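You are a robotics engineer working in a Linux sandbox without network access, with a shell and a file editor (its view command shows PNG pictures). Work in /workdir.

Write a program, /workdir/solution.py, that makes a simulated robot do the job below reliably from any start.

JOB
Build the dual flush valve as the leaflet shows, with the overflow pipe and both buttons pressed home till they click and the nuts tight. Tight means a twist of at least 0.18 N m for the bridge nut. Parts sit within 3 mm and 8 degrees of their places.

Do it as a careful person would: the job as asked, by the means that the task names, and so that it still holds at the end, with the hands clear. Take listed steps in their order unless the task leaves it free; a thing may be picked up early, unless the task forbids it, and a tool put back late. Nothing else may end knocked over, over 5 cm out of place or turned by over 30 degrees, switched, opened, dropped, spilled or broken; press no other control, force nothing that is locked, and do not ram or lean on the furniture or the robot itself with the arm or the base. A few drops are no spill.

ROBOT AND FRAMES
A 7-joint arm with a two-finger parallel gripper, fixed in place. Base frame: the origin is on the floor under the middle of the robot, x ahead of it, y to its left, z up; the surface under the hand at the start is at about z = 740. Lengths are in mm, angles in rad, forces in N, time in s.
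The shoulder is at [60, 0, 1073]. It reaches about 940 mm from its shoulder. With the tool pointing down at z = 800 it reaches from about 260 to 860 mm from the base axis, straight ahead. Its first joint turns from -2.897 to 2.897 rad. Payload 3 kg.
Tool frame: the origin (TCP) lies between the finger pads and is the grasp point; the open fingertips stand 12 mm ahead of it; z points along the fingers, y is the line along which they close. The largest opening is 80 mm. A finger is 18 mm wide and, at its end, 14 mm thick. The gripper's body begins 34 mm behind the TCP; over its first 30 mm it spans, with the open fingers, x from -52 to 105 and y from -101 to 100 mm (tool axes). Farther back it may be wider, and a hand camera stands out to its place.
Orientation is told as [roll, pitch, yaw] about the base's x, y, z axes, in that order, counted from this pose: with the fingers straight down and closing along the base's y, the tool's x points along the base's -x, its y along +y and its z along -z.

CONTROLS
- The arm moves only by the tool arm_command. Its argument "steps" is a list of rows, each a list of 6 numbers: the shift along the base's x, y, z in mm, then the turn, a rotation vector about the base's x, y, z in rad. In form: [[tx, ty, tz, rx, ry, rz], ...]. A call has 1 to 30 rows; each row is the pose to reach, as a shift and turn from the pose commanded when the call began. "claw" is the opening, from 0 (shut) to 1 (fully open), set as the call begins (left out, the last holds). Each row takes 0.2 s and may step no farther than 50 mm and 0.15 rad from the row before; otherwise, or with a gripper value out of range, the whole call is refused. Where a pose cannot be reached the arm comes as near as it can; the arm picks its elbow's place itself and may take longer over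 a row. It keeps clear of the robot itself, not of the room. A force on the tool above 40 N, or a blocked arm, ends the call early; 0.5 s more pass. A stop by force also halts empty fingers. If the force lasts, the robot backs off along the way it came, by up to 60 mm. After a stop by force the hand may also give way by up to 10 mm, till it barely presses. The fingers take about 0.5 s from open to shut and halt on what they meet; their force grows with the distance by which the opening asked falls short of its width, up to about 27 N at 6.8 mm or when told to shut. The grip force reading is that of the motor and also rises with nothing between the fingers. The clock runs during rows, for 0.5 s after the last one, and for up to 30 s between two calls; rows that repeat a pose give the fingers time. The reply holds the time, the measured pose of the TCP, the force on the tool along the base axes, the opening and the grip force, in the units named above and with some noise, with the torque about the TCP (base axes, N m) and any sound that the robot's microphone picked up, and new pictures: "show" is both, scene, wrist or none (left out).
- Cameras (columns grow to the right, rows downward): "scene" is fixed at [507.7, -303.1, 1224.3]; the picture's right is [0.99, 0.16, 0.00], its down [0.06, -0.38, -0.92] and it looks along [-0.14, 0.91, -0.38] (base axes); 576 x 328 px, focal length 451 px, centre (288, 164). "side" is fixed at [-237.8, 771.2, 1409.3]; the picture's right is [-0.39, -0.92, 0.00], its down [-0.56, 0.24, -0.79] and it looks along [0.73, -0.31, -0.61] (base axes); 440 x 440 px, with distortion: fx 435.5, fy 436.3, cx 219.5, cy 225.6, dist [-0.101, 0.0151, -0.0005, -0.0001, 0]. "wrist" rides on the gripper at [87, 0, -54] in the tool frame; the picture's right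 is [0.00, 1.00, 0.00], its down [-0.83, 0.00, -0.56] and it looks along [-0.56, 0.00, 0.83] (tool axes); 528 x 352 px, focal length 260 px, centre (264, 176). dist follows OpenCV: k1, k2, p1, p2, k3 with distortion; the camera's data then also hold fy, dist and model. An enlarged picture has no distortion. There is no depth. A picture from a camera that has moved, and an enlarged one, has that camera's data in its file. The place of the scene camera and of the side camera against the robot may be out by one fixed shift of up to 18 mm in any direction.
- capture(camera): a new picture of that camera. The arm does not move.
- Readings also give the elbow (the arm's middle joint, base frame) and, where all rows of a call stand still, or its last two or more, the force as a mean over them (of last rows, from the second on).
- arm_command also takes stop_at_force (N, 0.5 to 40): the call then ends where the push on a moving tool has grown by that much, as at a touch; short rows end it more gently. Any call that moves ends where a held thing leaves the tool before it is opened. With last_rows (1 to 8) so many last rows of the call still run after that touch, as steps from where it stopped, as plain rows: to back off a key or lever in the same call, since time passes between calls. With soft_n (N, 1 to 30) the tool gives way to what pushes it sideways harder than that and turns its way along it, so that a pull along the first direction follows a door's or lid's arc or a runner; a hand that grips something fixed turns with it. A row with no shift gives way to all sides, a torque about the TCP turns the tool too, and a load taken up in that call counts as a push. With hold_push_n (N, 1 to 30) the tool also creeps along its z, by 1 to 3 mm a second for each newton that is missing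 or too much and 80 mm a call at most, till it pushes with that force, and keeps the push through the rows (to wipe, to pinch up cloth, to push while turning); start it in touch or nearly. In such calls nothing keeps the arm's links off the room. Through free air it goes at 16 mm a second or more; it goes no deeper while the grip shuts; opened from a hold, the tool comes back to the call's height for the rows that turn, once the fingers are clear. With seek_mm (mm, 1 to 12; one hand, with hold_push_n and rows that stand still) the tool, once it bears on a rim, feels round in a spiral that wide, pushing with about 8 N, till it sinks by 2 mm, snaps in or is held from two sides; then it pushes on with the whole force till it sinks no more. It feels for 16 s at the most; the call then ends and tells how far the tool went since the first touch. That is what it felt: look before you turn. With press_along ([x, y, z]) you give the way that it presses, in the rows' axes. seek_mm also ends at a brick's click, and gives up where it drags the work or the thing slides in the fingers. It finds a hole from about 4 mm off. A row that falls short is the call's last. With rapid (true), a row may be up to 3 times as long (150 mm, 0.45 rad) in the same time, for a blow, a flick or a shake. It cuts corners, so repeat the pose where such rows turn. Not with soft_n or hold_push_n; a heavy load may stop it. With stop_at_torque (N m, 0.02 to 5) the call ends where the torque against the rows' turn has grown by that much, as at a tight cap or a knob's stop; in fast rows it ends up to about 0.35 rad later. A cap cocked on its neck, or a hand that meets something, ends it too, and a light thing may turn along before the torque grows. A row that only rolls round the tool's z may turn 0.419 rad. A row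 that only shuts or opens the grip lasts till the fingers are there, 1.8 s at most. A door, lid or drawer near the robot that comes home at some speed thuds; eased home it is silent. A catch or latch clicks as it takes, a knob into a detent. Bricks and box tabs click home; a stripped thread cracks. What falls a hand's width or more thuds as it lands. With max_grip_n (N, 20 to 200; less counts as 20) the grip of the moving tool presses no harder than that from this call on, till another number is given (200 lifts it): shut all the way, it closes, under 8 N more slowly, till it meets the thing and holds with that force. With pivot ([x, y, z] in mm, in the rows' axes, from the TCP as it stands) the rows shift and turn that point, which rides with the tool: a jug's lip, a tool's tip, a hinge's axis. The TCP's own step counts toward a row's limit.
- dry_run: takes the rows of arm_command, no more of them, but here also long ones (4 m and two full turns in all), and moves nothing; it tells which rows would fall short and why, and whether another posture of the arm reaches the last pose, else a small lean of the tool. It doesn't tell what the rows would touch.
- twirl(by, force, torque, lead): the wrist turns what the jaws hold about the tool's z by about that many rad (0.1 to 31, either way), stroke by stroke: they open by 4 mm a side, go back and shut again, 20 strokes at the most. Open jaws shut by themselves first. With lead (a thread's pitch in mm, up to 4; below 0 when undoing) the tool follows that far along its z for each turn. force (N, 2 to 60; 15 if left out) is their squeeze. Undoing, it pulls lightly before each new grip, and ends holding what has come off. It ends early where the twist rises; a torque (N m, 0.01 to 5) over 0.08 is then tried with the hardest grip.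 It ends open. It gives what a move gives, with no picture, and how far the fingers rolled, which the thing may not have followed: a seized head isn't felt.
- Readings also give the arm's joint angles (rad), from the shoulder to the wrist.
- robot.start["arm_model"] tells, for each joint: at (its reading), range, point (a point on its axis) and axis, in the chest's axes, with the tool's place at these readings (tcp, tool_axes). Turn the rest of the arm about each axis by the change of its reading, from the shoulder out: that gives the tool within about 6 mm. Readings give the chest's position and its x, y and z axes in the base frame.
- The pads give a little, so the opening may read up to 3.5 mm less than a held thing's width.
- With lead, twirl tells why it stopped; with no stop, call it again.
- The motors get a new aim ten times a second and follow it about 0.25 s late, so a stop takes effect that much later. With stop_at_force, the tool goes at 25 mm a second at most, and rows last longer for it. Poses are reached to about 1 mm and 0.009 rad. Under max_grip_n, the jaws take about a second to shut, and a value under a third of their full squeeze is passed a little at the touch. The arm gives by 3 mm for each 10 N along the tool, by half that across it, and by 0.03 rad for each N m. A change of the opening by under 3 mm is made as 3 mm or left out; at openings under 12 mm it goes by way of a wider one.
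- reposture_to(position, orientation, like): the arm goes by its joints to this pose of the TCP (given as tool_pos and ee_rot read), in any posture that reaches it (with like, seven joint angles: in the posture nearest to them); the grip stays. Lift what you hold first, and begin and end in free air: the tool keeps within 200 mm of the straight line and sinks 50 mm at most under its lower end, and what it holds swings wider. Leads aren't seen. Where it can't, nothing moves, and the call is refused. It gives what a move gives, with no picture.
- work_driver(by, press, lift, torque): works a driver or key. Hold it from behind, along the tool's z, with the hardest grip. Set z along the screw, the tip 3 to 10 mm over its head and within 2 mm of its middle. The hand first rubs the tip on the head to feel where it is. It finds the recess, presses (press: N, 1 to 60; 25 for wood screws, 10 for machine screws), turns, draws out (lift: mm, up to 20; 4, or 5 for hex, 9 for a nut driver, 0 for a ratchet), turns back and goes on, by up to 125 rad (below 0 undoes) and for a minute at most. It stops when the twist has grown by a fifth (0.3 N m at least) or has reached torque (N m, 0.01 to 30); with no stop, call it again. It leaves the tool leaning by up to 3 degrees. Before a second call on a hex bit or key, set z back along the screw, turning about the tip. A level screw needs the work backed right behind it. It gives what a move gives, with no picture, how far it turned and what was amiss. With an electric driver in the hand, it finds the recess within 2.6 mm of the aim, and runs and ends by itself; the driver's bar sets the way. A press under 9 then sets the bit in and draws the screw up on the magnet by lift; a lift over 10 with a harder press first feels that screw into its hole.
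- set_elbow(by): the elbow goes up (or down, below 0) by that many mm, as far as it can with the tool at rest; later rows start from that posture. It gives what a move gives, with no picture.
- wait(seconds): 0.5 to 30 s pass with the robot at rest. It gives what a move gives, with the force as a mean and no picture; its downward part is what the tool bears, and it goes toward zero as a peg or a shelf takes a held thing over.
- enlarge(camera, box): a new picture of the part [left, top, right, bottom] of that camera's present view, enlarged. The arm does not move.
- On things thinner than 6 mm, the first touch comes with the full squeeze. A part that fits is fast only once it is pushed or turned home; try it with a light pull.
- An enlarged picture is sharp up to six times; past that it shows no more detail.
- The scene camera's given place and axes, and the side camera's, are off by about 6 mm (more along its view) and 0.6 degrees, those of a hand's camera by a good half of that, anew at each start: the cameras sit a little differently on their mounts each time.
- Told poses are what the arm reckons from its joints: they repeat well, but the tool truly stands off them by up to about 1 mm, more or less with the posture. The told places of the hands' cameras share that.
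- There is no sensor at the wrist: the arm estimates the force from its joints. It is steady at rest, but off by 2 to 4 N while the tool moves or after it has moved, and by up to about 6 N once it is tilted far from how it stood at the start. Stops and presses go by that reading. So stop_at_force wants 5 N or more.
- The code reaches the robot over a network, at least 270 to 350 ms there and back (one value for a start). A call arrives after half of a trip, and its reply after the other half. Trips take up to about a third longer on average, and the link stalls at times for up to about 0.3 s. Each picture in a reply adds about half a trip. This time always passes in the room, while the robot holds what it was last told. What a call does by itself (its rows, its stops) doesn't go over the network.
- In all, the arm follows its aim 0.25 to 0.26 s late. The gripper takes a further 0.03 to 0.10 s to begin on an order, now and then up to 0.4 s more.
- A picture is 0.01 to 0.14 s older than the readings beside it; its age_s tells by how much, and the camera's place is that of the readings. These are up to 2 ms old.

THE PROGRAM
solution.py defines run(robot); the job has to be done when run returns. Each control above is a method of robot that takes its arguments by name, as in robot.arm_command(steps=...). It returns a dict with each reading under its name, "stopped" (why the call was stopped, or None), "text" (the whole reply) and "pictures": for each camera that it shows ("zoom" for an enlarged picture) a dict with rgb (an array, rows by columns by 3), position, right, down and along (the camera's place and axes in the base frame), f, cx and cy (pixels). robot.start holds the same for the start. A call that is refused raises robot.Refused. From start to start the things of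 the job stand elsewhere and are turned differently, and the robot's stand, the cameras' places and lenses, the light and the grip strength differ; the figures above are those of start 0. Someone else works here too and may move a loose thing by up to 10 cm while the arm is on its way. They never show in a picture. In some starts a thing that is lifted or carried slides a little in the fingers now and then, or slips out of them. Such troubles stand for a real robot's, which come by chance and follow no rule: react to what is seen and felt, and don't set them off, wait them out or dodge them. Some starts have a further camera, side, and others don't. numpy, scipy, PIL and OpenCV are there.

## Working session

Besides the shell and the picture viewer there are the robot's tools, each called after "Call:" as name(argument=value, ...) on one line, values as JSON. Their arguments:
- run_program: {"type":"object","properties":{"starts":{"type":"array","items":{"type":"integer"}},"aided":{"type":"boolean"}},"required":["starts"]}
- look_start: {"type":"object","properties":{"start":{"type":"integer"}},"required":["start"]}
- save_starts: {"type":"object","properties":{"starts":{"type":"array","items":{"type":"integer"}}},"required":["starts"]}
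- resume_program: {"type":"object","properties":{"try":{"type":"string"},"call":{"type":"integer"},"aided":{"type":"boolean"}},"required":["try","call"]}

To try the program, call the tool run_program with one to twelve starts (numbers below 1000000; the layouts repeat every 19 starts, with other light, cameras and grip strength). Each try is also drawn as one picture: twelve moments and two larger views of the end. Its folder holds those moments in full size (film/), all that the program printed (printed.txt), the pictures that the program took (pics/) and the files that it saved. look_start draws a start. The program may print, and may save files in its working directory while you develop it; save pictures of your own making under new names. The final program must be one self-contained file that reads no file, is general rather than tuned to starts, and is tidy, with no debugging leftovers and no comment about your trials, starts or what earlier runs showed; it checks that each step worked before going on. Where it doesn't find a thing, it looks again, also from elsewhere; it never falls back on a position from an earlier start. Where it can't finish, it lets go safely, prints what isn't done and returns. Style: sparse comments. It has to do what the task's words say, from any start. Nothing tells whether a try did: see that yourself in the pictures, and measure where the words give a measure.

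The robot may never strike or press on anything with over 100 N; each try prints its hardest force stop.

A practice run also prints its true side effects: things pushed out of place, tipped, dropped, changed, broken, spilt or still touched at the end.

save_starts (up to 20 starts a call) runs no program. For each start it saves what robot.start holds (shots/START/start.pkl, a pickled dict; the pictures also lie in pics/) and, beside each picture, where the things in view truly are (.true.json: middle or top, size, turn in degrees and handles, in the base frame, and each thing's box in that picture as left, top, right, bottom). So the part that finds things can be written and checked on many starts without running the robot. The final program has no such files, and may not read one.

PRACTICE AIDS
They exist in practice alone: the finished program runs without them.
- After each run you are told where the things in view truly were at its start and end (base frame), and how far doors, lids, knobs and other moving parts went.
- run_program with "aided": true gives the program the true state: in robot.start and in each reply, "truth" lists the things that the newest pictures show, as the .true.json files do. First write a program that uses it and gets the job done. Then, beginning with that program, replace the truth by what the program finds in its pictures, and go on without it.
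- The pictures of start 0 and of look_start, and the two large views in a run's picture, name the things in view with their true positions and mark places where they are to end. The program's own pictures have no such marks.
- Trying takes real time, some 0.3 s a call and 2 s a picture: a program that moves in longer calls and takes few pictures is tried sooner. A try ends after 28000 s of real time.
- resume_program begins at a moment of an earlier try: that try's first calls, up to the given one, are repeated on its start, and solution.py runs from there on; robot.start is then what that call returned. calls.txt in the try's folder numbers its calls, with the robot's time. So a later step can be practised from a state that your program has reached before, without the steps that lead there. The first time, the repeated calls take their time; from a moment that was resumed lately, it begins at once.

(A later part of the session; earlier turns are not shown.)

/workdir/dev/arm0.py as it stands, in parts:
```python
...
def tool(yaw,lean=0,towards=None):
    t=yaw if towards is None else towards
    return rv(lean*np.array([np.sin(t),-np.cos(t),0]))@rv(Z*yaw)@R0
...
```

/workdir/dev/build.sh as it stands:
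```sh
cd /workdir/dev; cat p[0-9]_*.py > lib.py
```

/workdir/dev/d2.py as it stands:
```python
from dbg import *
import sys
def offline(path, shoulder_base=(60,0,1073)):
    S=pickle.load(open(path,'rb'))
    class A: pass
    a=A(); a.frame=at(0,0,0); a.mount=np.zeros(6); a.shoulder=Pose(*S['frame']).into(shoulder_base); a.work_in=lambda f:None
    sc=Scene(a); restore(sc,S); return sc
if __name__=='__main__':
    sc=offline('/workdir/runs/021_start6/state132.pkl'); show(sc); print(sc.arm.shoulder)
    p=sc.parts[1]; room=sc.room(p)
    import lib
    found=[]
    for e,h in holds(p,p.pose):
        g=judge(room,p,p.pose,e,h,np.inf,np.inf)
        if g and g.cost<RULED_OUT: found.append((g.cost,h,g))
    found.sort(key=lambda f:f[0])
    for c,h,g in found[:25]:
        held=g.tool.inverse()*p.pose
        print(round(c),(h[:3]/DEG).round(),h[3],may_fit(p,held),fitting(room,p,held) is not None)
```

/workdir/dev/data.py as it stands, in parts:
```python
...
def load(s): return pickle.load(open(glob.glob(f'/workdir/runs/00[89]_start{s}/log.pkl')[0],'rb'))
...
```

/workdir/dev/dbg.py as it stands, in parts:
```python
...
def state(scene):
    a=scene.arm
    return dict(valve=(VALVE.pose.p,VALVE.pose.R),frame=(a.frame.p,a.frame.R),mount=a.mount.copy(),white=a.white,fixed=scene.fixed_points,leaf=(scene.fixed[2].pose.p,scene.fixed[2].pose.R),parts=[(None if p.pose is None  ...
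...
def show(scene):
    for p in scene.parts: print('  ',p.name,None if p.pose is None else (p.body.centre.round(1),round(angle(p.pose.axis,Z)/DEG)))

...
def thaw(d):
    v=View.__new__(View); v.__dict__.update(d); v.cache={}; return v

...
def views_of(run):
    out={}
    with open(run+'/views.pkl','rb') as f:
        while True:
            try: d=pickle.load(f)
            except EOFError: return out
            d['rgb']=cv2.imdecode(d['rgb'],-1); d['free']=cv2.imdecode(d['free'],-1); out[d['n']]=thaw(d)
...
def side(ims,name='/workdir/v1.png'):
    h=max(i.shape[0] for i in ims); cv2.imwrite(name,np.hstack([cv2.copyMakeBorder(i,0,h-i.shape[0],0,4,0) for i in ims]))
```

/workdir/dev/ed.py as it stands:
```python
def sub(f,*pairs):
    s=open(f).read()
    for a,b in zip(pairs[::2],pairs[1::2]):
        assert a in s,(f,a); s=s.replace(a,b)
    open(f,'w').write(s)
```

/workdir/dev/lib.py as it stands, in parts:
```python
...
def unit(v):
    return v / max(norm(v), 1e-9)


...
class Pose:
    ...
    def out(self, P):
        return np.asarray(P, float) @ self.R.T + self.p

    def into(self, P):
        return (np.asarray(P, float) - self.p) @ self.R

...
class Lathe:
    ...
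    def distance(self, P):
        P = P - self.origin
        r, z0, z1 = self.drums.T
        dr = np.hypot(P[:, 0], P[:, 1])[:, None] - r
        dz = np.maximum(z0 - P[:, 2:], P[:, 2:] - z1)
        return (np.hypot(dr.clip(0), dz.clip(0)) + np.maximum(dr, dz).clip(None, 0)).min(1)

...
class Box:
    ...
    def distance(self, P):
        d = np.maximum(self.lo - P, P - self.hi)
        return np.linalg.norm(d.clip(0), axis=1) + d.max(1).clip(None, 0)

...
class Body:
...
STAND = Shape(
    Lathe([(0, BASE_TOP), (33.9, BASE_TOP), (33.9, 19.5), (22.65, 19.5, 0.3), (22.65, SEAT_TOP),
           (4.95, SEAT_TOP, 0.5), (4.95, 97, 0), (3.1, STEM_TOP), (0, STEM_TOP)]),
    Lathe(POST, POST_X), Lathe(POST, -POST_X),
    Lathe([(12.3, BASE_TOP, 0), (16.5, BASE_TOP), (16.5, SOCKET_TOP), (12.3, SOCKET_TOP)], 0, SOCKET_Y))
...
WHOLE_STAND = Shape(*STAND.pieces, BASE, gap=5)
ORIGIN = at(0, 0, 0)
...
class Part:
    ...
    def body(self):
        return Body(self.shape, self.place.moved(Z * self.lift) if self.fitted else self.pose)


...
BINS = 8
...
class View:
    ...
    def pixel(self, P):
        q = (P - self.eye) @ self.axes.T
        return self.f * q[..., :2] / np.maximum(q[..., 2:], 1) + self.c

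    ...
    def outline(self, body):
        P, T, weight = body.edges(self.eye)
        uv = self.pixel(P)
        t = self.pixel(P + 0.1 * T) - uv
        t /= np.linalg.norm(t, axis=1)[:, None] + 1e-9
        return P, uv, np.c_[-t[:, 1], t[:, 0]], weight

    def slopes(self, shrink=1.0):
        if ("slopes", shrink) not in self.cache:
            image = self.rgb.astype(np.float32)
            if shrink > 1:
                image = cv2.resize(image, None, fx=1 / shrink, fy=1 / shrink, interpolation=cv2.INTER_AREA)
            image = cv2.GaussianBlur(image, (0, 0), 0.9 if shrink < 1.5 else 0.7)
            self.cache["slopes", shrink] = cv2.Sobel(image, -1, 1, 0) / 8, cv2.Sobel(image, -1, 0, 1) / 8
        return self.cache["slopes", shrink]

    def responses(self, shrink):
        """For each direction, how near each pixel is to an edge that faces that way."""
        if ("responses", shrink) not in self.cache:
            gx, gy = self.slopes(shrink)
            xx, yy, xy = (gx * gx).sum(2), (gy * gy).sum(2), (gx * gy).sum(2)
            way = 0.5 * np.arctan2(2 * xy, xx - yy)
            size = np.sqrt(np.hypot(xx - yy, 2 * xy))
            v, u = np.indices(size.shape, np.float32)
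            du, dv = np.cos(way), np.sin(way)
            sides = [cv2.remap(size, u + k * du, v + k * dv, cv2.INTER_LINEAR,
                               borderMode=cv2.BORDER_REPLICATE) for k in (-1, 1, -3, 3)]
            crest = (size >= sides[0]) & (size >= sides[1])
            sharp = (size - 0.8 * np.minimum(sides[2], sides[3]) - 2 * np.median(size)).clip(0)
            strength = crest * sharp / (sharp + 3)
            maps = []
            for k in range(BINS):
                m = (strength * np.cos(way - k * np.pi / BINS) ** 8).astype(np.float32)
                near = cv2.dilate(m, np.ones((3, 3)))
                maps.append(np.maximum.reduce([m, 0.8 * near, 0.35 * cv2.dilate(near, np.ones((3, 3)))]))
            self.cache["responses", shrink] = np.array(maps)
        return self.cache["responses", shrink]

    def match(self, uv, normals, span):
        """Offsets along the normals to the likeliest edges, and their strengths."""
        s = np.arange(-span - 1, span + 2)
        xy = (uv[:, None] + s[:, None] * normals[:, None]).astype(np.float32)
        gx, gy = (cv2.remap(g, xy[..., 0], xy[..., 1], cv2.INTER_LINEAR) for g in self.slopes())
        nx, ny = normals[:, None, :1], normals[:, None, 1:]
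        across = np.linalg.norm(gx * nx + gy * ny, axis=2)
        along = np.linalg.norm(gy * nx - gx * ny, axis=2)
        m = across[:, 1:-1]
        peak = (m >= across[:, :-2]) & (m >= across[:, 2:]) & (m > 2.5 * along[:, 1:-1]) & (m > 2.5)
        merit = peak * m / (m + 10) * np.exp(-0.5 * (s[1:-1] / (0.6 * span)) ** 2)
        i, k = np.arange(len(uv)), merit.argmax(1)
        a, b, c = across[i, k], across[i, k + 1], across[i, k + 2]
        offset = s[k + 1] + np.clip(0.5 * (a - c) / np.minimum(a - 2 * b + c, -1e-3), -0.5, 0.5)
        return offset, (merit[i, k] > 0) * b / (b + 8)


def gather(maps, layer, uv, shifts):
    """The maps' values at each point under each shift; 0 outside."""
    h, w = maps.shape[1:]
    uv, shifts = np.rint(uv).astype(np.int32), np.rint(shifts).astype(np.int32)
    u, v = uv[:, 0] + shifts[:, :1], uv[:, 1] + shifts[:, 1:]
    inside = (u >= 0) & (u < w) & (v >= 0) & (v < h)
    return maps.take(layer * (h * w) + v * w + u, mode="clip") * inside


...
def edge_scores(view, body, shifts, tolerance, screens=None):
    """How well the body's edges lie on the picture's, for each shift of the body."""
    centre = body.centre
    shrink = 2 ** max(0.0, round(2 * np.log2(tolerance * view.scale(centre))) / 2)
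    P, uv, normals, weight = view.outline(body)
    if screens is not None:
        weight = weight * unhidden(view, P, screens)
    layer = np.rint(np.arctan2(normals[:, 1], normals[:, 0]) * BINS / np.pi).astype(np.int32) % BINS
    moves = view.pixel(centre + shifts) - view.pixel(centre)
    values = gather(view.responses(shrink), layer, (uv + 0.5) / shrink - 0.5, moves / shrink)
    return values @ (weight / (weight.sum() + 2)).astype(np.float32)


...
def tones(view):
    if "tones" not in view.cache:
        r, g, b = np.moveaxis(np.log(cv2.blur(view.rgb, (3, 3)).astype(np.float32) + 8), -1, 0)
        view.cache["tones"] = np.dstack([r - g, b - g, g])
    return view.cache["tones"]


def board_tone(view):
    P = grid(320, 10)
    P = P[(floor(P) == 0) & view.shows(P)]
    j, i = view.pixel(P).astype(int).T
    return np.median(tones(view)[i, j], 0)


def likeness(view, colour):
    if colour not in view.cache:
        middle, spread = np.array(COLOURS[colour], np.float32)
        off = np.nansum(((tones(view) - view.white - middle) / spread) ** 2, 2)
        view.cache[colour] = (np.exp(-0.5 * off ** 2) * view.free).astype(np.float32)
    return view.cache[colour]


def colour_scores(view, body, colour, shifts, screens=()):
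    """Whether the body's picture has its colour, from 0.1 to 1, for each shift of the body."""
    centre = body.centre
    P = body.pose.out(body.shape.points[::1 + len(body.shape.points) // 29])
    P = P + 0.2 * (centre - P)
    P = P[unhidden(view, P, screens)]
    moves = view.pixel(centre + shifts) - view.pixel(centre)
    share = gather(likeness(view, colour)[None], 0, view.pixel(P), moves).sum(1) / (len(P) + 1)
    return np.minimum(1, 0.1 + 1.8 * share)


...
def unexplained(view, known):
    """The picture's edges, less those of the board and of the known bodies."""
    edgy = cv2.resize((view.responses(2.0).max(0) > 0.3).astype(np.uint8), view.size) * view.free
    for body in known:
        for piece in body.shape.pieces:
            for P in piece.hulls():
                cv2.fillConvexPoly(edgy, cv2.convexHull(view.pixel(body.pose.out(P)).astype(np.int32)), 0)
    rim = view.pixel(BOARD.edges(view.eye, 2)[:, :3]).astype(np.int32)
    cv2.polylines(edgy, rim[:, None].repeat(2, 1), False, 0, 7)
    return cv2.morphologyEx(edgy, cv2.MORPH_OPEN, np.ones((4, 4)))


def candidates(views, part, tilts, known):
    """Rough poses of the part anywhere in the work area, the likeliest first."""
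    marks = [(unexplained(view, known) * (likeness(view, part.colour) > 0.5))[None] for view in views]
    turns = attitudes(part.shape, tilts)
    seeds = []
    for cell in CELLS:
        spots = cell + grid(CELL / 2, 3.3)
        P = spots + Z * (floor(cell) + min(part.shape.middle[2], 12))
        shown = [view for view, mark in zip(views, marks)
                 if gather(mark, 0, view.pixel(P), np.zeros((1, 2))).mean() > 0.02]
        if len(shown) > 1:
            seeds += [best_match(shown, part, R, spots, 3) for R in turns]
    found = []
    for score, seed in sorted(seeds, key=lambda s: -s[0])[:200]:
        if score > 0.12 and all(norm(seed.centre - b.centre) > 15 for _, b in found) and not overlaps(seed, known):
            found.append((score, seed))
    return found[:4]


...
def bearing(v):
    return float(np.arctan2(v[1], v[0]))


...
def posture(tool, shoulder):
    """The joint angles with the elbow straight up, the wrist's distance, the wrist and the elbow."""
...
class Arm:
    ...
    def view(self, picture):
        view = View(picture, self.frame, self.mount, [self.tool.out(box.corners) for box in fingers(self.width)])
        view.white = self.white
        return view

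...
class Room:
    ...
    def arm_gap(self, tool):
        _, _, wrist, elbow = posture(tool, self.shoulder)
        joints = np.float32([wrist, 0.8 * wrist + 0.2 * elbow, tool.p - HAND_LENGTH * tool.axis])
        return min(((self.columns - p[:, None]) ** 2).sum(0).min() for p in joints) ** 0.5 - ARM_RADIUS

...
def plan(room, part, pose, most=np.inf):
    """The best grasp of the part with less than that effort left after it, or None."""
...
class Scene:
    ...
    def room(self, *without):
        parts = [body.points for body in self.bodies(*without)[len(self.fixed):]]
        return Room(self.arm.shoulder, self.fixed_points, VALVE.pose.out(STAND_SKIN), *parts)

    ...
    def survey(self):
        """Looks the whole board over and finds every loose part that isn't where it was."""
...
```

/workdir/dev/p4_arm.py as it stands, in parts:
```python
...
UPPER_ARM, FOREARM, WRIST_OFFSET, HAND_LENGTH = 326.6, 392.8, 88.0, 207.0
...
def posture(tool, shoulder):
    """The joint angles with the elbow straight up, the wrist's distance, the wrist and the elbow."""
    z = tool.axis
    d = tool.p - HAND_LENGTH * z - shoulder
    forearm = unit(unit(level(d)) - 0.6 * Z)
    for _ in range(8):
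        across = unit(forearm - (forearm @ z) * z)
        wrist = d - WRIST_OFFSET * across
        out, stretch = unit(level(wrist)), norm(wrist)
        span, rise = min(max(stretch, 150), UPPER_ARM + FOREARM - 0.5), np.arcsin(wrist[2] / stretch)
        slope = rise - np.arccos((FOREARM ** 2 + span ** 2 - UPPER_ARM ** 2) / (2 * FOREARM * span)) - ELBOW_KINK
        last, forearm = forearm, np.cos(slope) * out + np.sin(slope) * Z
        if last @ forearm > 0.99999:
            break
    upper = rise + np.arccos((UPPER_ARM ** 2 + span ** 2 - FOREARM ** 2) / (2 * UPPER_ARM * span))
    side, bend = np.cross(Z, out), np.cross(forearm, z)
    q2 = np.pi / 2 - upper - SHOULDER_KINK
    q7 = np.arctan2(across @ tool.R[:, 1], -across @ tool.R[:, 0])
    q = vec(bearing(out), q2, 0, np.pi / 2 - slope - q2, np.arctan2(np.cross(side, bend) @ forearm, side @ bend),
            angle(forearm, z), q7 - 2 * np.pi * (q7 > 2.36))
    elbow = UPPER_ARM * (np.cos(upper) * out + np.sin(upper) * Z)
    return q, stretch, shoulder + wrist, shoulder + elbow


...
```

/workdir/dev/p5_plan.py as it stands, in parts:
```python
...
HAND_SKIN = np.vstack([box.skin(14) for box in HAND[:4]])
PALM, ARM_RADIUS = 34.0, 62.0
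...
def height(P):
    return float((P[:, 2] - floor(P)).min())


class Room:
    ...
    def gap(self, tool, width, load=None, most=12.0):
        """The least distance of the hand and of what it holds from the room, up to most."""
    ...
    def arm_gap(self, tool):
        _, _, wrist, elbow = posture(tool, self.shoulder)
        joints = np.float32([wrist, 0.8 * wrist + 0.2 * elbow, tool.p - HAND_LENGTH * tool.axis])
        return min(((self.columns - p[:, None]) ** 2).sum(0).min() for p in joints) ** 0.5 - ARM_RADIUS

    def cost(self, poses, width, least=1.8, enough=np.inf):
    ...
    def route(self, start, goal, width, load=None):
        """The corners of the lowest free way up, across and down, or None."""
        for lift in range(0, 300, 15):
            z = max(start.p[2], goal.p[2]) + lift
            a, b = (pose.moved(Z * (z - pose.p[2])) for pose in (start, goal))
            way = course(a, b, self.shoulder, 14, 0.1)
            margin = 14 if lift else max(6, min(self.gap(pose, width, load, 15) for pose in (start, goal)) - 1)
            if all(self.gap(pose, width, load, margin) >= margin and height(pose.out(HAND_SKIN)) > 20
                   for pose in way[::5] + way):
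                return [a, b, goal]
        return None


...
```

```bash
cd /workdir/runs; for s in 64 68 70 73 74 75; do echo "=== $s"; grep -n "  #\|Setback\|seek\|Stopped" 026_start$s/log.txt | cut -c1-260; done; free -m; nproc
```

```text
=== 64
2:== survey  #18 t30 real28
51:  #265 arm_command ['hold_push_n', 'seek_mm', 'press_along'] F [-2.0, -0.6, 2.3] w 37.1 ['mean force: [-1.05, -0.48, 4.29]', 'the tool went since the first touch: [-1.1, 0.5, -44.6]', 'stopped in row 3: it sank and bears again, or is held from two sides; th
52:  seek [-0.12  0.56 81.06]
86:  #406 arm_command ['hold_push_n', 'seek_mm', 'press_along'] F [0.5, -0.5, 1.6] w 23.8 ['mean force: [-0.42, 0.84, 5.68]', 'the tool went since the first touch: [1.4, 0.5, -14.3]', 'stopped in row 3: it sank and bears again, or is held from two sides; the c
87:  seek [  0.34  55.06 104.66]
88:  #410 arm_command [] F [-9.3, -1.0, 22.5] w 23.8 ['heard: snap']
172:  #713 arm_command [] F [-2.5, -0.3, 11.2] w 20.7 ['heard: snap']
185:  #754 arm_command ['hold_push_n', 'seek_mm', 'press_along'] F [-0.7, 1.1, 0.1] w 28.9 ['mean force: [-0.63, 0.25, 6.36]', 'the tool went since the first touch: [-0.6, 2.7, -6.4]', 'stopped in row 3: it sank and bears again, or is held from two sides; the 
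186:  seek [ 18.48  -1.8  184.46]
187:  #758 arm_command [] F [-2.0, 2.2, 17.5] w 28.9 ['heard: snap']
=== 68
2:== survey  #14 t21 real21
=== 70
2:== survey  #16 t26 real25
92:  #441 arm_command ['hold_push_n', 'seek_mm', 'press_along'] F [0.1, -1.1, 0.6] w 22.3 ['mean force: [-1.51, -1.47, 4.9]', 'the tool went since the first touch: [1.5, -0.4, -16.4]', 'stopped in row 3: it sank and bears again, or is held from two sides; the 
93:  seek [  0.35  52.67 104.38]
94:  #445 arm_command [] F [-3.3, -4.6, 18.1] w 22.3 ['heard: snap']
102:Setback: the valve bridge isn't where it was.
103:== survey  #468 t876 real2082
119:  #574 arm_command [] F [-1.2, -1.9, -1.1] w 0.0 ['heard: thud', 'stopped in row 4: the held thing left the tool; the commanded pose is now the measured one']
120:Setback: the arm stopped on its way: stopped in row 4: the held thing left the tool; the commanded pose is now the measured one.
121:== survey  #577 t1051 real2225
137:  #678 arm_command ['hold_push_n', 'seek_mm', 'press_along'] F [-1.4, -0.5, 0.6] w 31.3 ['mean force: [-2.81, -1.06, 3.93]', 'the tool went since the first touch: [-1.0, -0.9, -25.6]', 'stopped in row 3: it sank and bears again, or is held from two sides; 
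138:  seek [  0.44  -0.43 148.88]
213:  #942 arm_command [] F [-2.7, -2.2, 24.4] w 20.6 ['heard: snap']
225:  #985 arm_command [] F [-1.7, -2.1, 18.9] w 28.6 ['heard: snap']
=== 73
2:== survey  #16 t26 real25
87:  #415 arm_command ['hold_push_n', 'seek_mm', 'press_along'] F [1.1, 0.6, 0.0] w 22.8 ['mean force: [-0.04, 0.47, 5.42]', 'the tool went since the first touch: [3.0, 0.0, -14.6]', 'stopped in row 3: it sank and bears again, or is held from two sides; the co
88:  seek [  1.73  53.77 105.18]
89:  #419 arm_command [] F [-2.3, -0.5, 19.2] w 22.8 ['heard: snap']
173:  #706 arm_command [] F [-1.9, 0.8, 15.6] w 20.5 ['heard: snap']
185:  #748 arm_command [] F [-1.1, 1.5, 19.6] w 29.3 ['heard: snap']
=== 74
2:== survey  #14 t21 real22
73:  #342 arm_command ['hold_push_n', 'seek_mm', 'press_along'] F [-0.8, 1.5, 0.7] w 40.2 ['mean force: [-0.27, 1.18, 4.31]', 'the tool went since the first touch: [-0.4, -1.4, -34.4]', 'stopped in row 3: it sank and bears again, or is held from two sides; the
74:  seek [ 0.38 -0.64 95.66]
86:  #380 arm_command ['hold_push_n', 'seek_mm', 'press_along'] F [-0.1, 0.5, 1.5] w 22.2 ['mean force: [-0.38, -0.57, 4.78]', 'the tool went since the first touch: [1.2, -1.6, -14.4]', 'stopped in row 3: it sank and bears again, or is held from two sides; the
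87:  seek [  1.53  52.75 105.46]
88:  #384 arm_command [] F [0.7, -0.2, 21.5] w 22.4 ['heard: snap']
174:  #679 arm_command [] F [-1.3, -1.2, 13.6] w 21.2 ['heard: snap']
186:  #722 arm_command [] F [-0.3, 0.5, 18.4] w 28.8 ['heard: snap']
=== 75
2:== survey  #14 t22 real23
91:  #418 arm_command ['hold_push_n', 'seek_mm', 'press_along'] F [1.7, 0.9, -0.3] w 22.1 ['mean force: [0.69, 1.46, 5.74]', 'the tool went since the first touch: [2.0, 3.1, -16.9]', 'stopped in row 3: it sank and bears again, or is held from two sides; the co
92:  seek [ -1.38  56.77 104.49]
93:  #422 arm_command [] F [-4.8, -5.7, 19.5] w 22.1 ['heard: snap']
156:Setback: the stand doesn't show where it was.
157:== survey  #620 t1558 real3452
166:Setback: the stand doesn't show where it was.
167:  #687 arm_command ['stop_at_force'] F [0.0, 1.6, -1.1] w 15.1 ['stopped in row 11']
168:== survey  #690 t1662 real3560
177:Setback: the stand doesn't show where it was.
178:  #758 arm_command ['stop_at_force'] F [1.2, 0.5, -0.7] w 15.1 ['stopped in row 11']
179:== survey  #761 t1767 real3673
187:Setback: the stand doesn't show where it was.
188:  #830 arm_command ['stop_at_force'] F [-0.7, 1.0, -1.5] w 15.1 ['stopped in row 11']
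189:== survey  #833 t1877 real3782
197:Setback: the stand doesn't show where it was.
198:  #903 arm_command ['stop_at_force'] F [0.4, 1.2, -0.7] w 15.1 ['stopped in row 11']
199:== survey  #906 t1987 real3894
208:Setback: the stand doesn't show where it was.
209:== survey  #977 t2094 real4005
242:  #1148 arm_command [] F [0.2, 1.4, 19.5] w 20.7 ['heard: snap']
254:  #1189 arm_command [] F [-1.7, -2.4, 16.4] w 29.1 ['heard: snap']
               total        used        free      shared  buff/cache   available
Mem:            3984         287        3780          13          82        3697
Swap:              0           0           0
2
```

```bash
cd /workdir/dev; sed -n 158,176p ../runs/026_start61/log.txt; sed -n 148,157p ../runs/026_start75/log.txt; sed -n 209,232p ../runs/026_start75/log.txt; cat > /tmp/a.py <<'E'
import sys; sys.path.insert(0,'/workdir/dev')
from dbg import *
ims=[]
for run,ns in (('026_start61',range(700,708)),('026_start75',range(610,621))):
    V=views_of('/workdir/runs/'+run)
    ks=[n for n in ns if n in V]; print(ks)
    v=V[ks[-1]]
    im=v.rgb[...,::-1].copy()
    P,uv,_,_=v.outline(Body(STAND,ORIGIN))
    for u,w in uv:
        if 0<=u<im.shape[1]-1 and 0<=w<im.shape[0]-1: im[int(w),int(u)]=(0,0,255)
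    ims.append(im)
side(ims)
E
python3 /tmp/a.py
```

```text
== bring blue push rod #657 t1335 real3116
    id blue push rod [660, 663] 0.69 [121. 113.   0.] 78
  again blue push rod (array([121.3, 113.4,   0.1]), 78)
  take lean6 pitch83 cost114 w29 False
  #669 arm_command ['stop_at_force'] F [-1.3, -0.6, -1.0] w 29.2 ['the forearm leant on something, up to 8 N']
  #670 arm_command ['claw'] F [-1.5, 0.6, -1.0] w 14.8 ['mean force: [-1.35, 0.71, -0.97]', 'the forearm leant on something, up to 10 N']
  #671 arm_command [] F [-0.9, -0.2, -0.5] w 14.8 ['the forearm leant on something, up to 9 N']
  held 0.60 [-0.23 -0.56 -1.09] [ 0.    0.   -0.01]
== set_down  #672 t1368 real3155
  #676 arm_command ['stop_at_force'] F [-1.4, 1.1, -0.4] w 14.8 ['stopped in row 11']
== bring blue push rod #679 t1387 real3187
    id blue push rod [682, 685] 0.71 [-219. -106.    7.] 90
  again blue push rod (array([-219.2, -105.9,    7.4]), 90)
  take lean40 pitch50 cost44 w30 True
  held 0.71 [0.06 0.15 0.14] [-0.01  0.    0.01]
  held 0.73 [0.29 0.28 0.09] [-0. -0.  0.]
Setback: the stand doesn't show where it was.
== survey  #707 t1441 real3251
  stand [0.8  0.84 0.81 0.55 0.35 0.  ] [0.06 0.03] -0.001
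== secure right bridge nut #585 t1494 real3381
  stand [0.66 0.82] [ 0.57 -0.78] 0.006
  guide 0.74 [-0.17  0.06  0.37] tilt 0
== bring green push rod #593 t1505 real3391
  again green push rod (array([106.5,  34.5,  27.9]), 0)
  take lean20 pitch20 cost34 w30 True
  held 0.63 [-0.14  0.17  0.  ] [ 0. -0. -0.]
  held 0.69 [ 0.01 -0.44 -0.79] [-0.01 -0.    0.  ]
Setback: the stand doesn't show where it was.
== survey  #620 t1558 real3452
== survey  #977 t2094 real4005
  stand [0.73 0.8  0.74 0.5  0.55 0.45] [ 0.5  -0.87] 0.006
  missing [] tilted [('small button', 33)]
== bring green push rod #1022 t2142 real4052
  again green push rod (array([106.1,  35.9,  28. ]), 0)
  take lean15 pitch15 cost35 w30 True
  held 0.68 [ 0.71  0.25 -0.12] [-0.02 -0.01  0.  ]
  held 0.78 [-0.36  0.49 -0.37] [ 0.01 -0.   -0.  ]
  stand [0.35] [-0.19 -0.43] 0.005
  push 7 True [ 0.12 -0.05 -0.1 ] [-0.28 -0.14 -1.  ]
  push 7 True [0.3  0.17 0.54] [ 0.21 -1.91  6.  ]
== secure green push rod #1062 t2212 real4149
  stand [0.7  0.75] [ 0.16 -0.85] 0.005
  guide 0.59 [-0.28  1.01  1.32] tilt 1
== bring blue push rod #1071 t2222 real4159
  again blue push rod (array([ 70. , -88.2,  27.9]), 0)
  take lean0 pitch0 cost19 w30 True
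  held 0.65 [-0.16 -0.09  0.14] [0.   0.01 0.  ]
  held 0.71 [-0.43 -0.67  0.18] [0.01 0.01 0.  ]
  stand [0.55] [-0.01 -0.74] 0.004
  push 7 True [ 0.07  0.44 -0.4 ] [-1.28  4.24  0.2 ]
  push 7 True [-0.37  0.2   0.29] [-1.21  4.6   0.3 ]
== secure blue push rod #1108 t2277 real4257
  stand [0.68 0.77] [ 0.38 -0.85] 0.003
[]Traceback (most recent call last):
  File "/tmp/a.py", line 7, in <module>
    v=V[ks[-1]]
        ~~^^^^
IndexError: list index out of range
```

```bash
cd /workdir/runs; ls -la 026_start61 026_start75 | grep -v state; ls 026_start61/pics | wc -l; ls 026_start61/pics | tail -5; sed -n 695,710p 026_start61/calls.txt | cut -c1-200; df -h /workdir | tail -1
```

```text
026_start61:
total 96376
drwxr-xr-x  4 agent agent     4096 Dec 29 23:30 .
drwxr-xr-x 59 agent agent     4096 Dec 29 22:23 ..
-rw-r--r--  1 agent agent    27583 Jan  1  1970 calls.txt
drwxr-xr-x  2 agent agent     4096 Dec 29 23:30 film
-rw-r--r--  1 agent agent  1520108 Jan  1  1970 film.png
-rw-r--r--  1 agent agent    12069 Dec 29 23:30 log.txt
drwxr-xr-x  2 agent agent    36864 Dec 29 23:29 pics
-rw-r--r--  1 agent agent      470 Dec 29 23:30 printed.txt
-rw-r--r--  1 agent agent      137 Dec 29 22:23 solution.py
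-rw-r--r--  1 agent agent 89683732 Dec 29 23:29 views.pkl

026_start75:
total 90280
drwxr-xr-x  4 agent agent     4096 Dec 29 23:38 .
drwxr-xr-x 59 agent agent     4096 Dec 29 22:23 ..
-rw-r--r--  1 agent agent    27623 Jan  1  1970 calls.txt
drwxr-xr-x  2 agent agent     4096 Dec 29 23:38 film
-rw-r--r--  1 agent agent  1586389 Jan  1  1970 film.png
-rw-r--r--  1 agent agent    12548 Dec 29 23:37 log.txt
drwxr-xr-x  2 agent agent    36864 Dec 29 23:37 pics
-rw-r--r--  1 agent agent      296 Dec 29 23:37 printed.txt
-rw-r--r--  1 agent agent      137 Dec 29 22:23 solution.py
-rw-r--r--  1 agent agent 83537522 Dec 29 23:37 views.pkl
922
997_zoom.png
998_zoom.json
998_zoom.png
999_zoom.json
999_zoom.png
695 1416.1 s arm_command
696 1420.3 s arm_command
697 1421.6 s arm_command
698 1422.1 s enlarge
699 1422.8 s enlarge
700 1425.0 s wait
701 1426.3 s arm_command
702 1430.5 s arm_command
703 1432.5 s arm_command
704 1435.7 s arm_command
705 1437.6 s wait
706 1439.2 s arm_command
707 1440.6 s arm_command
708 1442.6 s arm_command
709 1446.5 s arm_command
710 1447.7 s arm_command
/dev/vda        252G  4.4G   77G   6% /
```

```bash
cd /workdir/dev; cat > /tmp/a.py <<'E'
import sys; sys.path.insert(0,'/workdir/dev')
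from dbg import *
ims=[]
for run,ns in (('026_start61',range(690,708)),('026_start75',range(600,621))):
    V=views_of('/workdir/runs/'+run)
    ks=[n for n in ns if n in V]; print(ks)
    v=V[ks[-1]]
    im=v.rgb[...,::-1].copy()
    P,uv,_,_=v.outline(Body(STAND,ORIGIN))
    for u,w in uv:
        if 0<=u<im.shape[1]-1 and 0<=w<im.shape[0]-1: im[int(w),int(u)]=(0,0,255)
    ims.append(im)
side(ims)
E
python3 /tmp/a.py
```

```text
[694, 698, 699]
[603, 608, 612, 613]
```

View /workdir/v1.png

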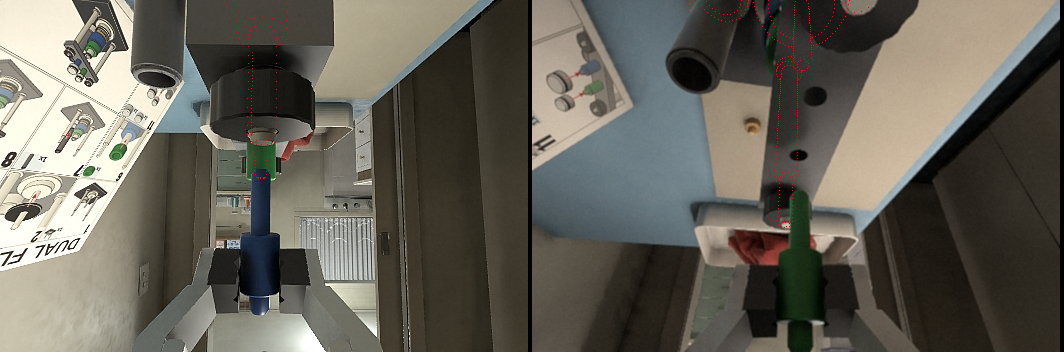

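```bash
cd /workdir/dev; cat > /tmp/b.py <<'E'
import sys; sys.path.insert(0,'/workdir/dev')
from d2 import *
sc=offline('/workdir/runs/026_start61/state657.pkl'); show(sc); print(sc.arm.shoulder, sc.fixed[2].pose.p, bearing(sc.fixed[2].pose.R[:,0]))
V=views_of('/workdir/runs/026_start61')
for n in 667,672:
  if n in V: print(n,V[n].tool)
print([n for n in V if 655<n<680])
p=sc.parts[10]; room=sc.room(p)
g=plan(room,p,p.pose); print(g.tool.p,g.tool.axis,g.tool.R[:,0],g.cost,room.arm_gap(g.tool))
q,st,w,e=posture(g.tool,sc.arm.shoulder); print(q,st,w,e)
L=sc.fixed[2]
for t in np.linspace(0,1,11):
    P=w+t*(e-w); print(round(t,1),P,L.distance(P[None]),L.pose.into(P))
P=g.tool.p-HAND_LENGTH*g.tool.axis; print(P,L.distance(P[None]),L.pose.into(P))
print('stand', [VALVE.distance((w+t*(e-w))[None]) for t in (0,.2,.4)])
E
python3 /tmp/b.py; ls /workdir/runs/026_start61/film
```

```text
   flush seal (array([ 0.4,  0.3, 32. ]), 0)
   lift tube (array([ 0.4,  0.3, 75. ]), 0)
   ballast ring (array([ 0.4,  0.3, 45.5]), 0)
   large float (array([ 0.4,  0.3, 64.2]), 0)
   small float (array([ 0.4,  0.3, 87.4]), 0)
   overflow pipe (array([ 0.5, 52.3, 68.6]), 0)
   valve bridge (array([  0.4,   0.3, 140.3]), 0)
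   left bridge nut (array([-55.6,   0.3, 153.8]), 0)
   right bridge nut (array([ 56.4,   0.2, 153.8]), 0)
   green push rod (array([-16.6,   0.3, 148.3]), 0)
   blue push rod (array([120.6, 113.1,   0.3]), 79)
   small button (array([268. , -89.6,   7.4]), 0)
   large button (array([282. , -40.2,   7. ]), 0)
[  11.86 -655.46  324.74] [-58. 130.  -4.] 0.0418879020478639
667 (array([124.69, 105.83,  57.74]), array([[-0.02, -1.  , -0.07],
       [-1.  ,  0.01,  0.08],
       [-0.08,  0.07, -0.99]]))
672 (array([121.23, 110.29,  37.14]), array([[-0.02, -1.  , -0.06],
       [-1.  ,  0.01,  0.09],
       [-0.09,  0.07, -0.99]]))
[656, 657, 660, 663, 667, 672]
[120.61 110.11   7.34] [-0.06  0.08 -0.99] [-0.01 -1.   -0.08] 114.16661747028212 1.7759247
[ 1.42  1.13  0.    1.13  0.1   0.81 -0.21] 680.52867043616 [113.87   7.02 207.14] [  60.67 -338.46  386.33]
0.0 [113.87   7.02 207.14] [218.21] [166.57 117.82 218.21]
0.1 [108.55 -27.53 225.06] [256.87] [159.81 116.19 256.87]
0.2 [103.23 -62.08 242.98] [295.53] [153.05 114.56 295.53]
0.3 [ 97.91 -96.62 260.9 ] [334.19] [146.28 112.93 334.19]
0.4 [  92.59 -131.17  278.81] [372.85] [139.52 111.3  372.85]
0.5 [  87.27 -165.72  296.73] [411.51] [132.76 109.67 411.51]
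0.6 [  81.95 -200.27  314.65] [450.17] [126.   108.04 450.17]
0.7 [  76.63 -234.82  332.57] [488.83] [119.24 106.41 488.83]
0.8 [  71.31 -269.36  350.49] [527.49] [112.48 104.78 527.49]
0.9 [  65.99 -303.91  368.41] [566.15] [105.71 103.15 566.15]
1.0 [  60.67 -338.46  386.33] [604.81] [ 98.95 101.52 604.81]
[133.41  92.61 213.2 ] [147.9] [189.67 165.41 147.9 ]
stand [array([68.45]), array([107.53]), array([174.6])]
00_0s.png
01_41s.png
02_138s.png
03_201s.png
04_317s.png
05_484s.png
06_671s.png
07_1105s.png
08_1315s.png
09_1540s.png
10_1901s.png
11_2211s.png
```

View /workdir/runs/026_start61/film.png

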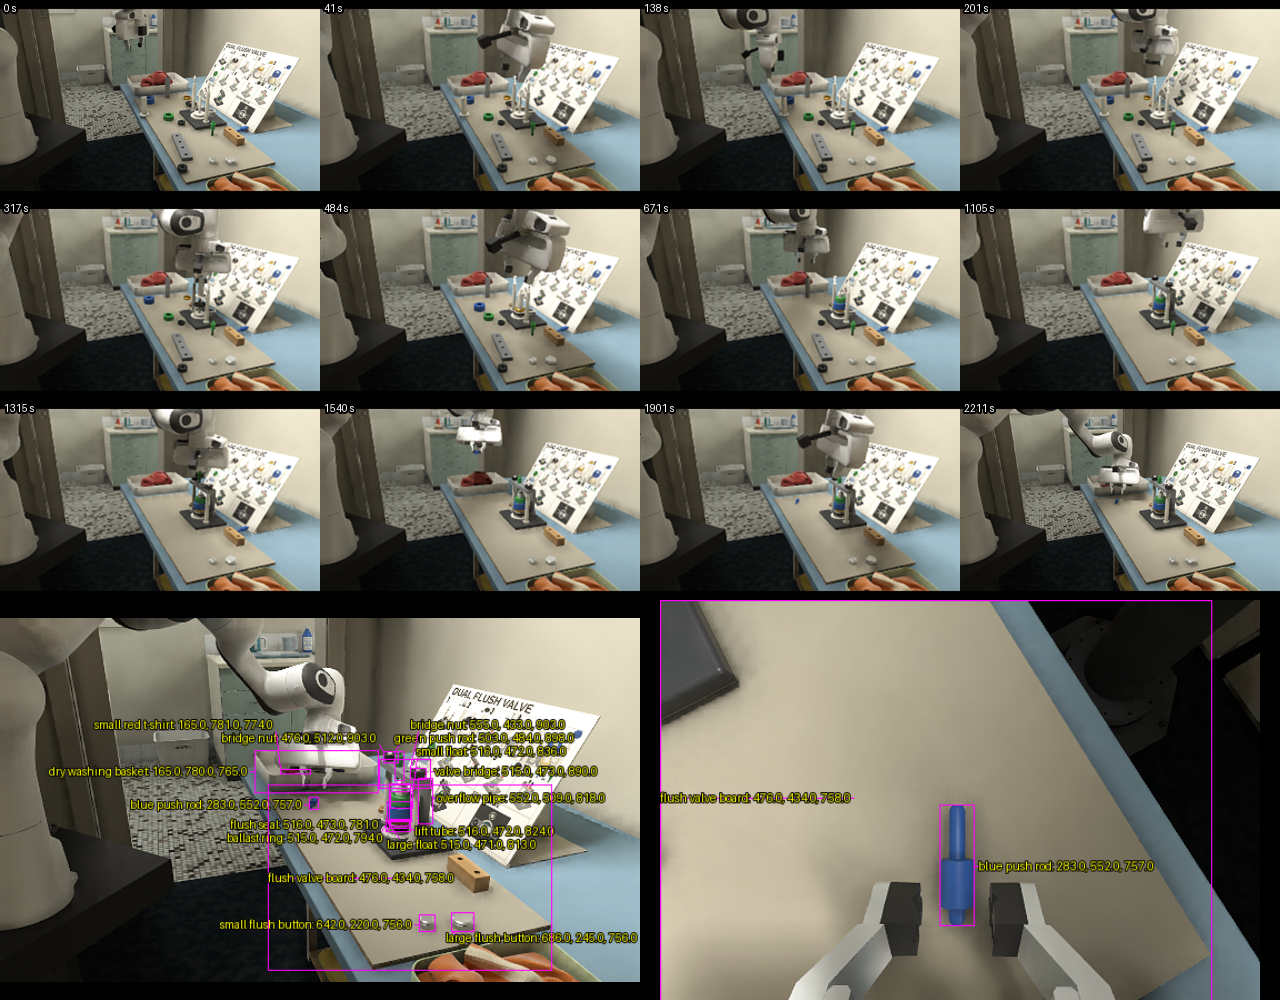

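```bash
cd /workdir/dev; cat > /tmp/e.py <<'E'
import sys; sys.path.insert(0,'/workdir/dev')
from ed import sub
sub('p4_arm.py','''"""The joint angles with the elbow straight up, the wrist's distance, the wrist and the elbow."""''','''"""The joint angles with the elbow straight up, the wrist's distance and place, and the forearm's direction."""''',
'''    elbow = UPPER_ARM * (np.cos(upper) * out + np.sin(upper) * Z)
    return q, stretch, shoulder + wrist, shoulder + elbow
''','''    return q, stretch, shoulder + wrist, forearm
''')
sub('p5_plan.py','''        _, _, wrist, elbow = posture(tool, self.shoulder)
        joints = np.float32([wrist, 0.8 * wrist + 0.2 * elbow, tool.p - HAND_LENGTH * tool.axis])
        return min(((self.columns - p[:, None]) ** 2).sum(0).min() for p in joints) ** 0.5 - ARM_RADIUS
''','''        _, _, wrist, forearm = posture(tool, self.shoulder)
        # The forearm holds the wrist from one side.
        fork = wrist + 75 * unit(np.cross(forearm, tool.axis))
        balls = np.float32([tool.p - HAND_LENGTH * tool.axis, wrist, (wrist + fork) / 2, fork, fork - 80 * forearm])
        return min(((self.columns - p[:, None]) ** 2).sum(0).min() for p in balls) ** 0.5 - ARM_RADIUS
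''','''            if all(self.gap(pose, width, load, margin) >= margin and height(pose.out(HAND_SKIN)) > 20
                   for pose in way[::5] + way):
''','''            if all(self.gap(pose, width, load, margin) >= margin and height(pose.out(HAND_SKIN)) > 20
                   and self.arm_gap(pose) > 10 for pose in way[::5] + way):
''')
E
python3 /tmp/e.py; grep -n "posture(" *.py | grep -v "^lib\|^p4\|^p5"; sh build.sh; cat par.sh g0.py; cat > m6.py <<'E'
from d2 import *
import resource,sys,time
def rss(): return resource.getrusage(resource.RUSAGE_SELF).ru_maxrss//1024
run='/workdir/runs/'+sys.argv[1]
pans=[]
with open(run+'/views.pkl','rb') as f:
    while len(pans)<6:
        d=pickle.load(f); d['rgb']=cv2.imdecode(d['rgb'],-1); d['free']=cv2.imdecode(d['free'],-1)
        if d['rgb'].shape[1]>600: pans.append(thaw(d))
import glob,re
st=sorted(glob.glob(run+'/state*.pkl'),key=lambda s:int(re.findall(r'state(\d+)',s)[0]))[0]
ref=offline(st); sc=offline(st); sc.fixed.pop()
for p in sc.parts[1:]: p.pose=None
for v in pans: v.white=board_tone(v)
sc.overview=lambda:pans; sc.close_ups=lambda *a:pans
def la(p): pass
sc.look_again=la
print('before',rss()); t=time.time(); sc.survey(); print('after',rss(),time.time()-t)
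for p,q in zip(sc.parts,ref.parts): print(p.name,p.pose and q.pose and (p.body.centre-q.body.centre).round(1))
def size(x): return sum(map(size,x)) if isinstance(x,tuple) else x.nbytes
print({k:size(x)>>20 for k,x in pans[0].cache.items()})
print([(len(s.known_edges),sum(e.nbytes for e in s.known_edges.values())>>20) for s in {p.shape for p in sc.parts}|{STAND,WHOLE_STAND}])
E
python3 m6.py 026_start75
```

```text
g1.py:16:            q,st,_,_=posture(tool,sh); st2=posture(tool.moved(-50*tool.axis),sh)[1]
export OMP_NUM_THREADS=1 OPENBLAS_NUM_THREADS=1
(timeout 540 python3 $1 0 2 4 6 8 10 12 14 16 18 > /tmp/a.txt 2>&1 & timeout 540 python3 $1 1 3 5 7 9 11 13 15 17 > /tmp/b.txt 2>&1; wait); sort -n -s /tmp/a.txt /tmp/b.txt
from lib import *
from data import *
import time,sys
cal=pickle.load(open('cal.pkl','rb')); LF=pickle.load(open('leaf.pkl','rb'))
for s in map(int,sys.argv[1:]):
    K=truth(s); sh=Pose(*cal[s][:2]).into([60,0,1073]); leaf=Pose(*LF[s]).moved(3*Z); t0=time.time(); line=[]
    for p in K:
        room=Room(sh,FIXTURE,STAND_SKIN,KEEP_OUT[(KEEP_OUT[:,0]<0)|(KEEP_OUT[:,1]<45)],leaf.out(LEAFLET_SKIN),*[q.body.points for q in K if q is not p]); txt=p.name.split()[0][0]+p.name.split()[-1][:3]+':'; pose=p.pose
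        if pose.axis[2]>.999 and p.shape is not SEAL: pose=Pose(vec(*pose.p[:2],0 if pose.p[2]>-4 else -9),pose.R)
        for n in range(4):
            g=plan(room,p,pose)
            if not g: txt+='FAIL'; break
            held=g.tool.inverse()*pose; sl=angle(held.axis,-Z)
            txt+='[l%.0f p%.0f g%.0f c%.0f%s]'%(angle(g.tool.axis,-Z)/DEG,sl/DEG,room.gap(g.tool,g.width),g.cost,' ax'*bool(g.girth!=p.girth)) if sl>.05 or g.cost>45 or txt[-1]!=':' else ''
            if fitting(room,p,held): break
            r=setting_down(room,p,held,g.girth)
            if not r: txt+='NOSET'; break
            tool,pose=r
            txt+='>(%.0f,%.0f l%.0f t%.0f)'%(*pose.p[:2],angle(tool.axis,-Z)/DEG,angle((tool*held).axis,Z)/DEG)
        p.pose=p.place; p.fitted=True
        if txt[-1]!=':': line.append(txt)
    print('%2d'%s,'%2.0fs'%(time.time()-t0),*line,flush=True)
before 153
after 497 91.98977756500244
flush seal [0. 0. 0.]
lift tube [0. 0. 0.]
ballast ring [-0.1  0.2 -0.2]
large float [ 0.   0.5 -0.2]
small float [-0.2  0.1 -0. ]
overflow pipe [0.5 0.2 0.4]
valve bridge [0. 0. 0.]
left bridge nut [0. 0. 0.]
right bridge nut [ 0.2 -0.  -0.5]
green push rod [ 0.4  0.  -0.1]
blue push rod [-0.3 -0.4 -0.1]
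small button None
large button None
{'tones': 6, 'paper': 1, ('slopes', 1.0): 13, 'black': 2, ('slopes', 2.0): 3, ('responses', 2.0): 4, 'green': 2, ('slopes', 5.656854249492381): 0, ('responses', 5.656854249492381): 0, ('slopes', 2.8284271247461903): 1, ('responses', 2.8284271247461903): 2, ('slopes', 4.0): 0, ('responses', 4.0): 1, 'blue': 2, 'gold': 2, 'grey': 2, 'white': 2, 'chrome': 2, ('slopes', 1.4142135623730951): 6, ('responses', 1.4142135623730951): 9}
[(0, 0), (0, 0), (391, 5), (194, 1), (295, 2), (348, 2), (261, 3), (54, 0), (49, 0), (308, 2), (196, 2), (287, 2), (6, 0)]
```

```bash
cd /workdir/dev; cat > /tmp/e.py <<'E'
import sys; sys.path.insert(0,'/workdir/dev')
from ed import sub
sub('p2_vision.py','''    def slopes(self, shrink=1.0):
        if ("slopes", shrink) not in self.cache:
            image = self.rgb.astype(np.float32)
            if shrink > 1:
                image = cv2.resize(image, None, fx=1 / shrink, fy=1 / shrink, interpolation=cv2.INTER_AREA)
            image = cv2.GaussianBlur(image, (0, 0), 0.9 if shrink < 1.5 else 0.7)
            self.cache["slopes", shrink] = cv2.Sobel(image, -1, 1, 0) / 8, cv2.Sobel(image, -1, 0, 1) / 8
        return self.cache["slopes", shrink]

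    def responses(self, shrink):
        """For each direction, how near each pixel is to an edge that faces that way."""
''','''    def slopes(self, shrink=1.0):
        image = self.rgb.astype(np.float32)
        if shrink > 1:
            image = cv2.resize(image, None, fx=1 / shrink, fy=1 / shrink, interpolation=cv2.INTER_AREA)
        image = cv2.GaussianBlur(image, (0, 0), 0.9 if shrink < 1.5 else 0.7)
        return cv2.Sobel(image, -1, 1, 0) / 8, cv2.Sobel(image, -1, 0, 1) / 8

    def responses(self, shrink):
        """For each direction, how near each pixel is to an edge that faces that way, from 0 to 255."""
''','''                m = (strength * np.cos(way - k * np.pi / BINS) ** 8).astype(np.float32)
                near = cv2.dilate(m, np.ones((3, 3)))
                maps.append(np.maximum.reduce([m, 0.8 * near, 0.35 * cv2.dilate(near, np.ones((3, 3)))]))
''','''                m = (strength * np.cos(way - k * np.pi / BINS) ** 8).astype(np.float32)
                near = cv2.dilate(m, np.ones((3, 3)))
                maps.append(packed(np.maximum.reduce([m, 0.8 * near, 0.35 * cv2.dilate(near, np.ones((3, 3)))])))
''','''        gx, gy = (cv2.remap(g, xy[..., 0], xy[..., 1], cv2.INTER_LINEAR) for g in self.slopes())
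''','''        if "slopes" not in self.cache:
            self.cache["slopes"] = [np.rint(128 * g).astype(np.int16) for g in self.slopes()]
        gx, gy = (cv2.remap(g, xy[..., 0], xy[..., 1], cv2.INTER_LINEAR) / 128 for g in self.cache["slopes"])
''','''def gather(maps''','''def packed(shares):
    return np.rint(255 * shares).astype(np.uint8)


def gather(maps''','''    return values @ (weight / (weight.sum() + 2)).astype(np.float32)
''','''    return values @ (weight / (weight.sum() + 2) / 255).astype(np.float32)
''')
sub('p3_find.py','''    if "tones" not in view.cache:
        r, g, b = np.moveaxis(np.log(cv2.blur(view.rgb, (3, 3)).astype(np.float32) + 8), -1, 0)
        view.cache["tones"] = np.dstack([r - g, b - g, g])
    return view.cache["tones"]
''','''    r, g, b = np.moveaxis(np.log(cv2.blur(view.rgb, (3, 3)).astype(np.float32) + 8), -1, 0)
    return np.dstack([r - g, b - g, g])
''','''(np.exp(-0.5 * off ** 2) * view.free).astype(np.float32)''','''packed(np.exp(-0.5 * off ** 2) * view.free)''',
'''view.pixel(P), moves).sum(1) / (len(P) + 1)''','''view.pixel(P), moves).sum(1) / 255 / (len(P) + 1)''',
'''(view.responses(2.0).max(0) > 0.3)''','''(view.responses(2.0).max(0) > 76)''',
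'''(likeness(view, part.colour) > 0.5)''','''(likeness(view, part.colour) > 127)''')
E
python3 /tmp/e.py; sh build.sh; grep -n "likeness(\|responses(\|slopes(" lib.py; python3 m6.py 026_start75
```

```text
456:    def slopes(self, shrink=1.0):
463:    def responses(self, shrink):
466:            gx, gy = self.slopes(shrink)
490:            self.cache["slopes"] = [np.rint(128 * g).astype(np.int16) for g in self.slopes()]
534:    values = gather(view.responses(shrink), layer, (uv + 0.5) / shrink - 0.5, moves / shrink)
691:def likeness(view, colour):
706:    share = gather(likeness(view, colour)[None], 0, view.pixel(P), moves).sum(1) / 255 / (len(P) + 1)
799:    edgy = cv2.resize((view.responses(2.0).max(0) > 76).astype(np.uint8), view.size) * view.free
811:    marks = [(unexplained(view, known) * (likeness(view, part.colour) > 127))[None] for view in views]
before 119
after 246 83.84647274017334
flush seal [0. 0. 0.]
lift tube [ 0. -0. -0.]
ballast ring [-0.1  0.2 -0.2]
large float [ 0.   0.5 -0.2]
small float [-0.2  0.1 -0. ]
overflow pipe [0.5 0.2 0.4]
valve bridge [ 0. -0. -0.]
left bridge nut [-0. -0.  0.]
right bridge nut [ 0.2 -0.  -0.5]
green push rod [ 0.4  0.  -0.1]
blue push rod [-0.3 -0.4 -0.1]
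small button None
large button NoneTraceback (most recent call last):
  File "/workdir/dev/m6.py", line 21, in <module>
    print({k:size(x)>>20 for k,x in pans[0].cache.items()})
             ~~~~^^^
  File "/workdir/dev/m6.py", line 20, in size
    def size(x): return sum(map(size,x)) if isinstance(x,tuple) else x.nbytes
                                                                     ^^^^^^^^
AttributeError: 'list' object has no attribute 'nbytes'
```

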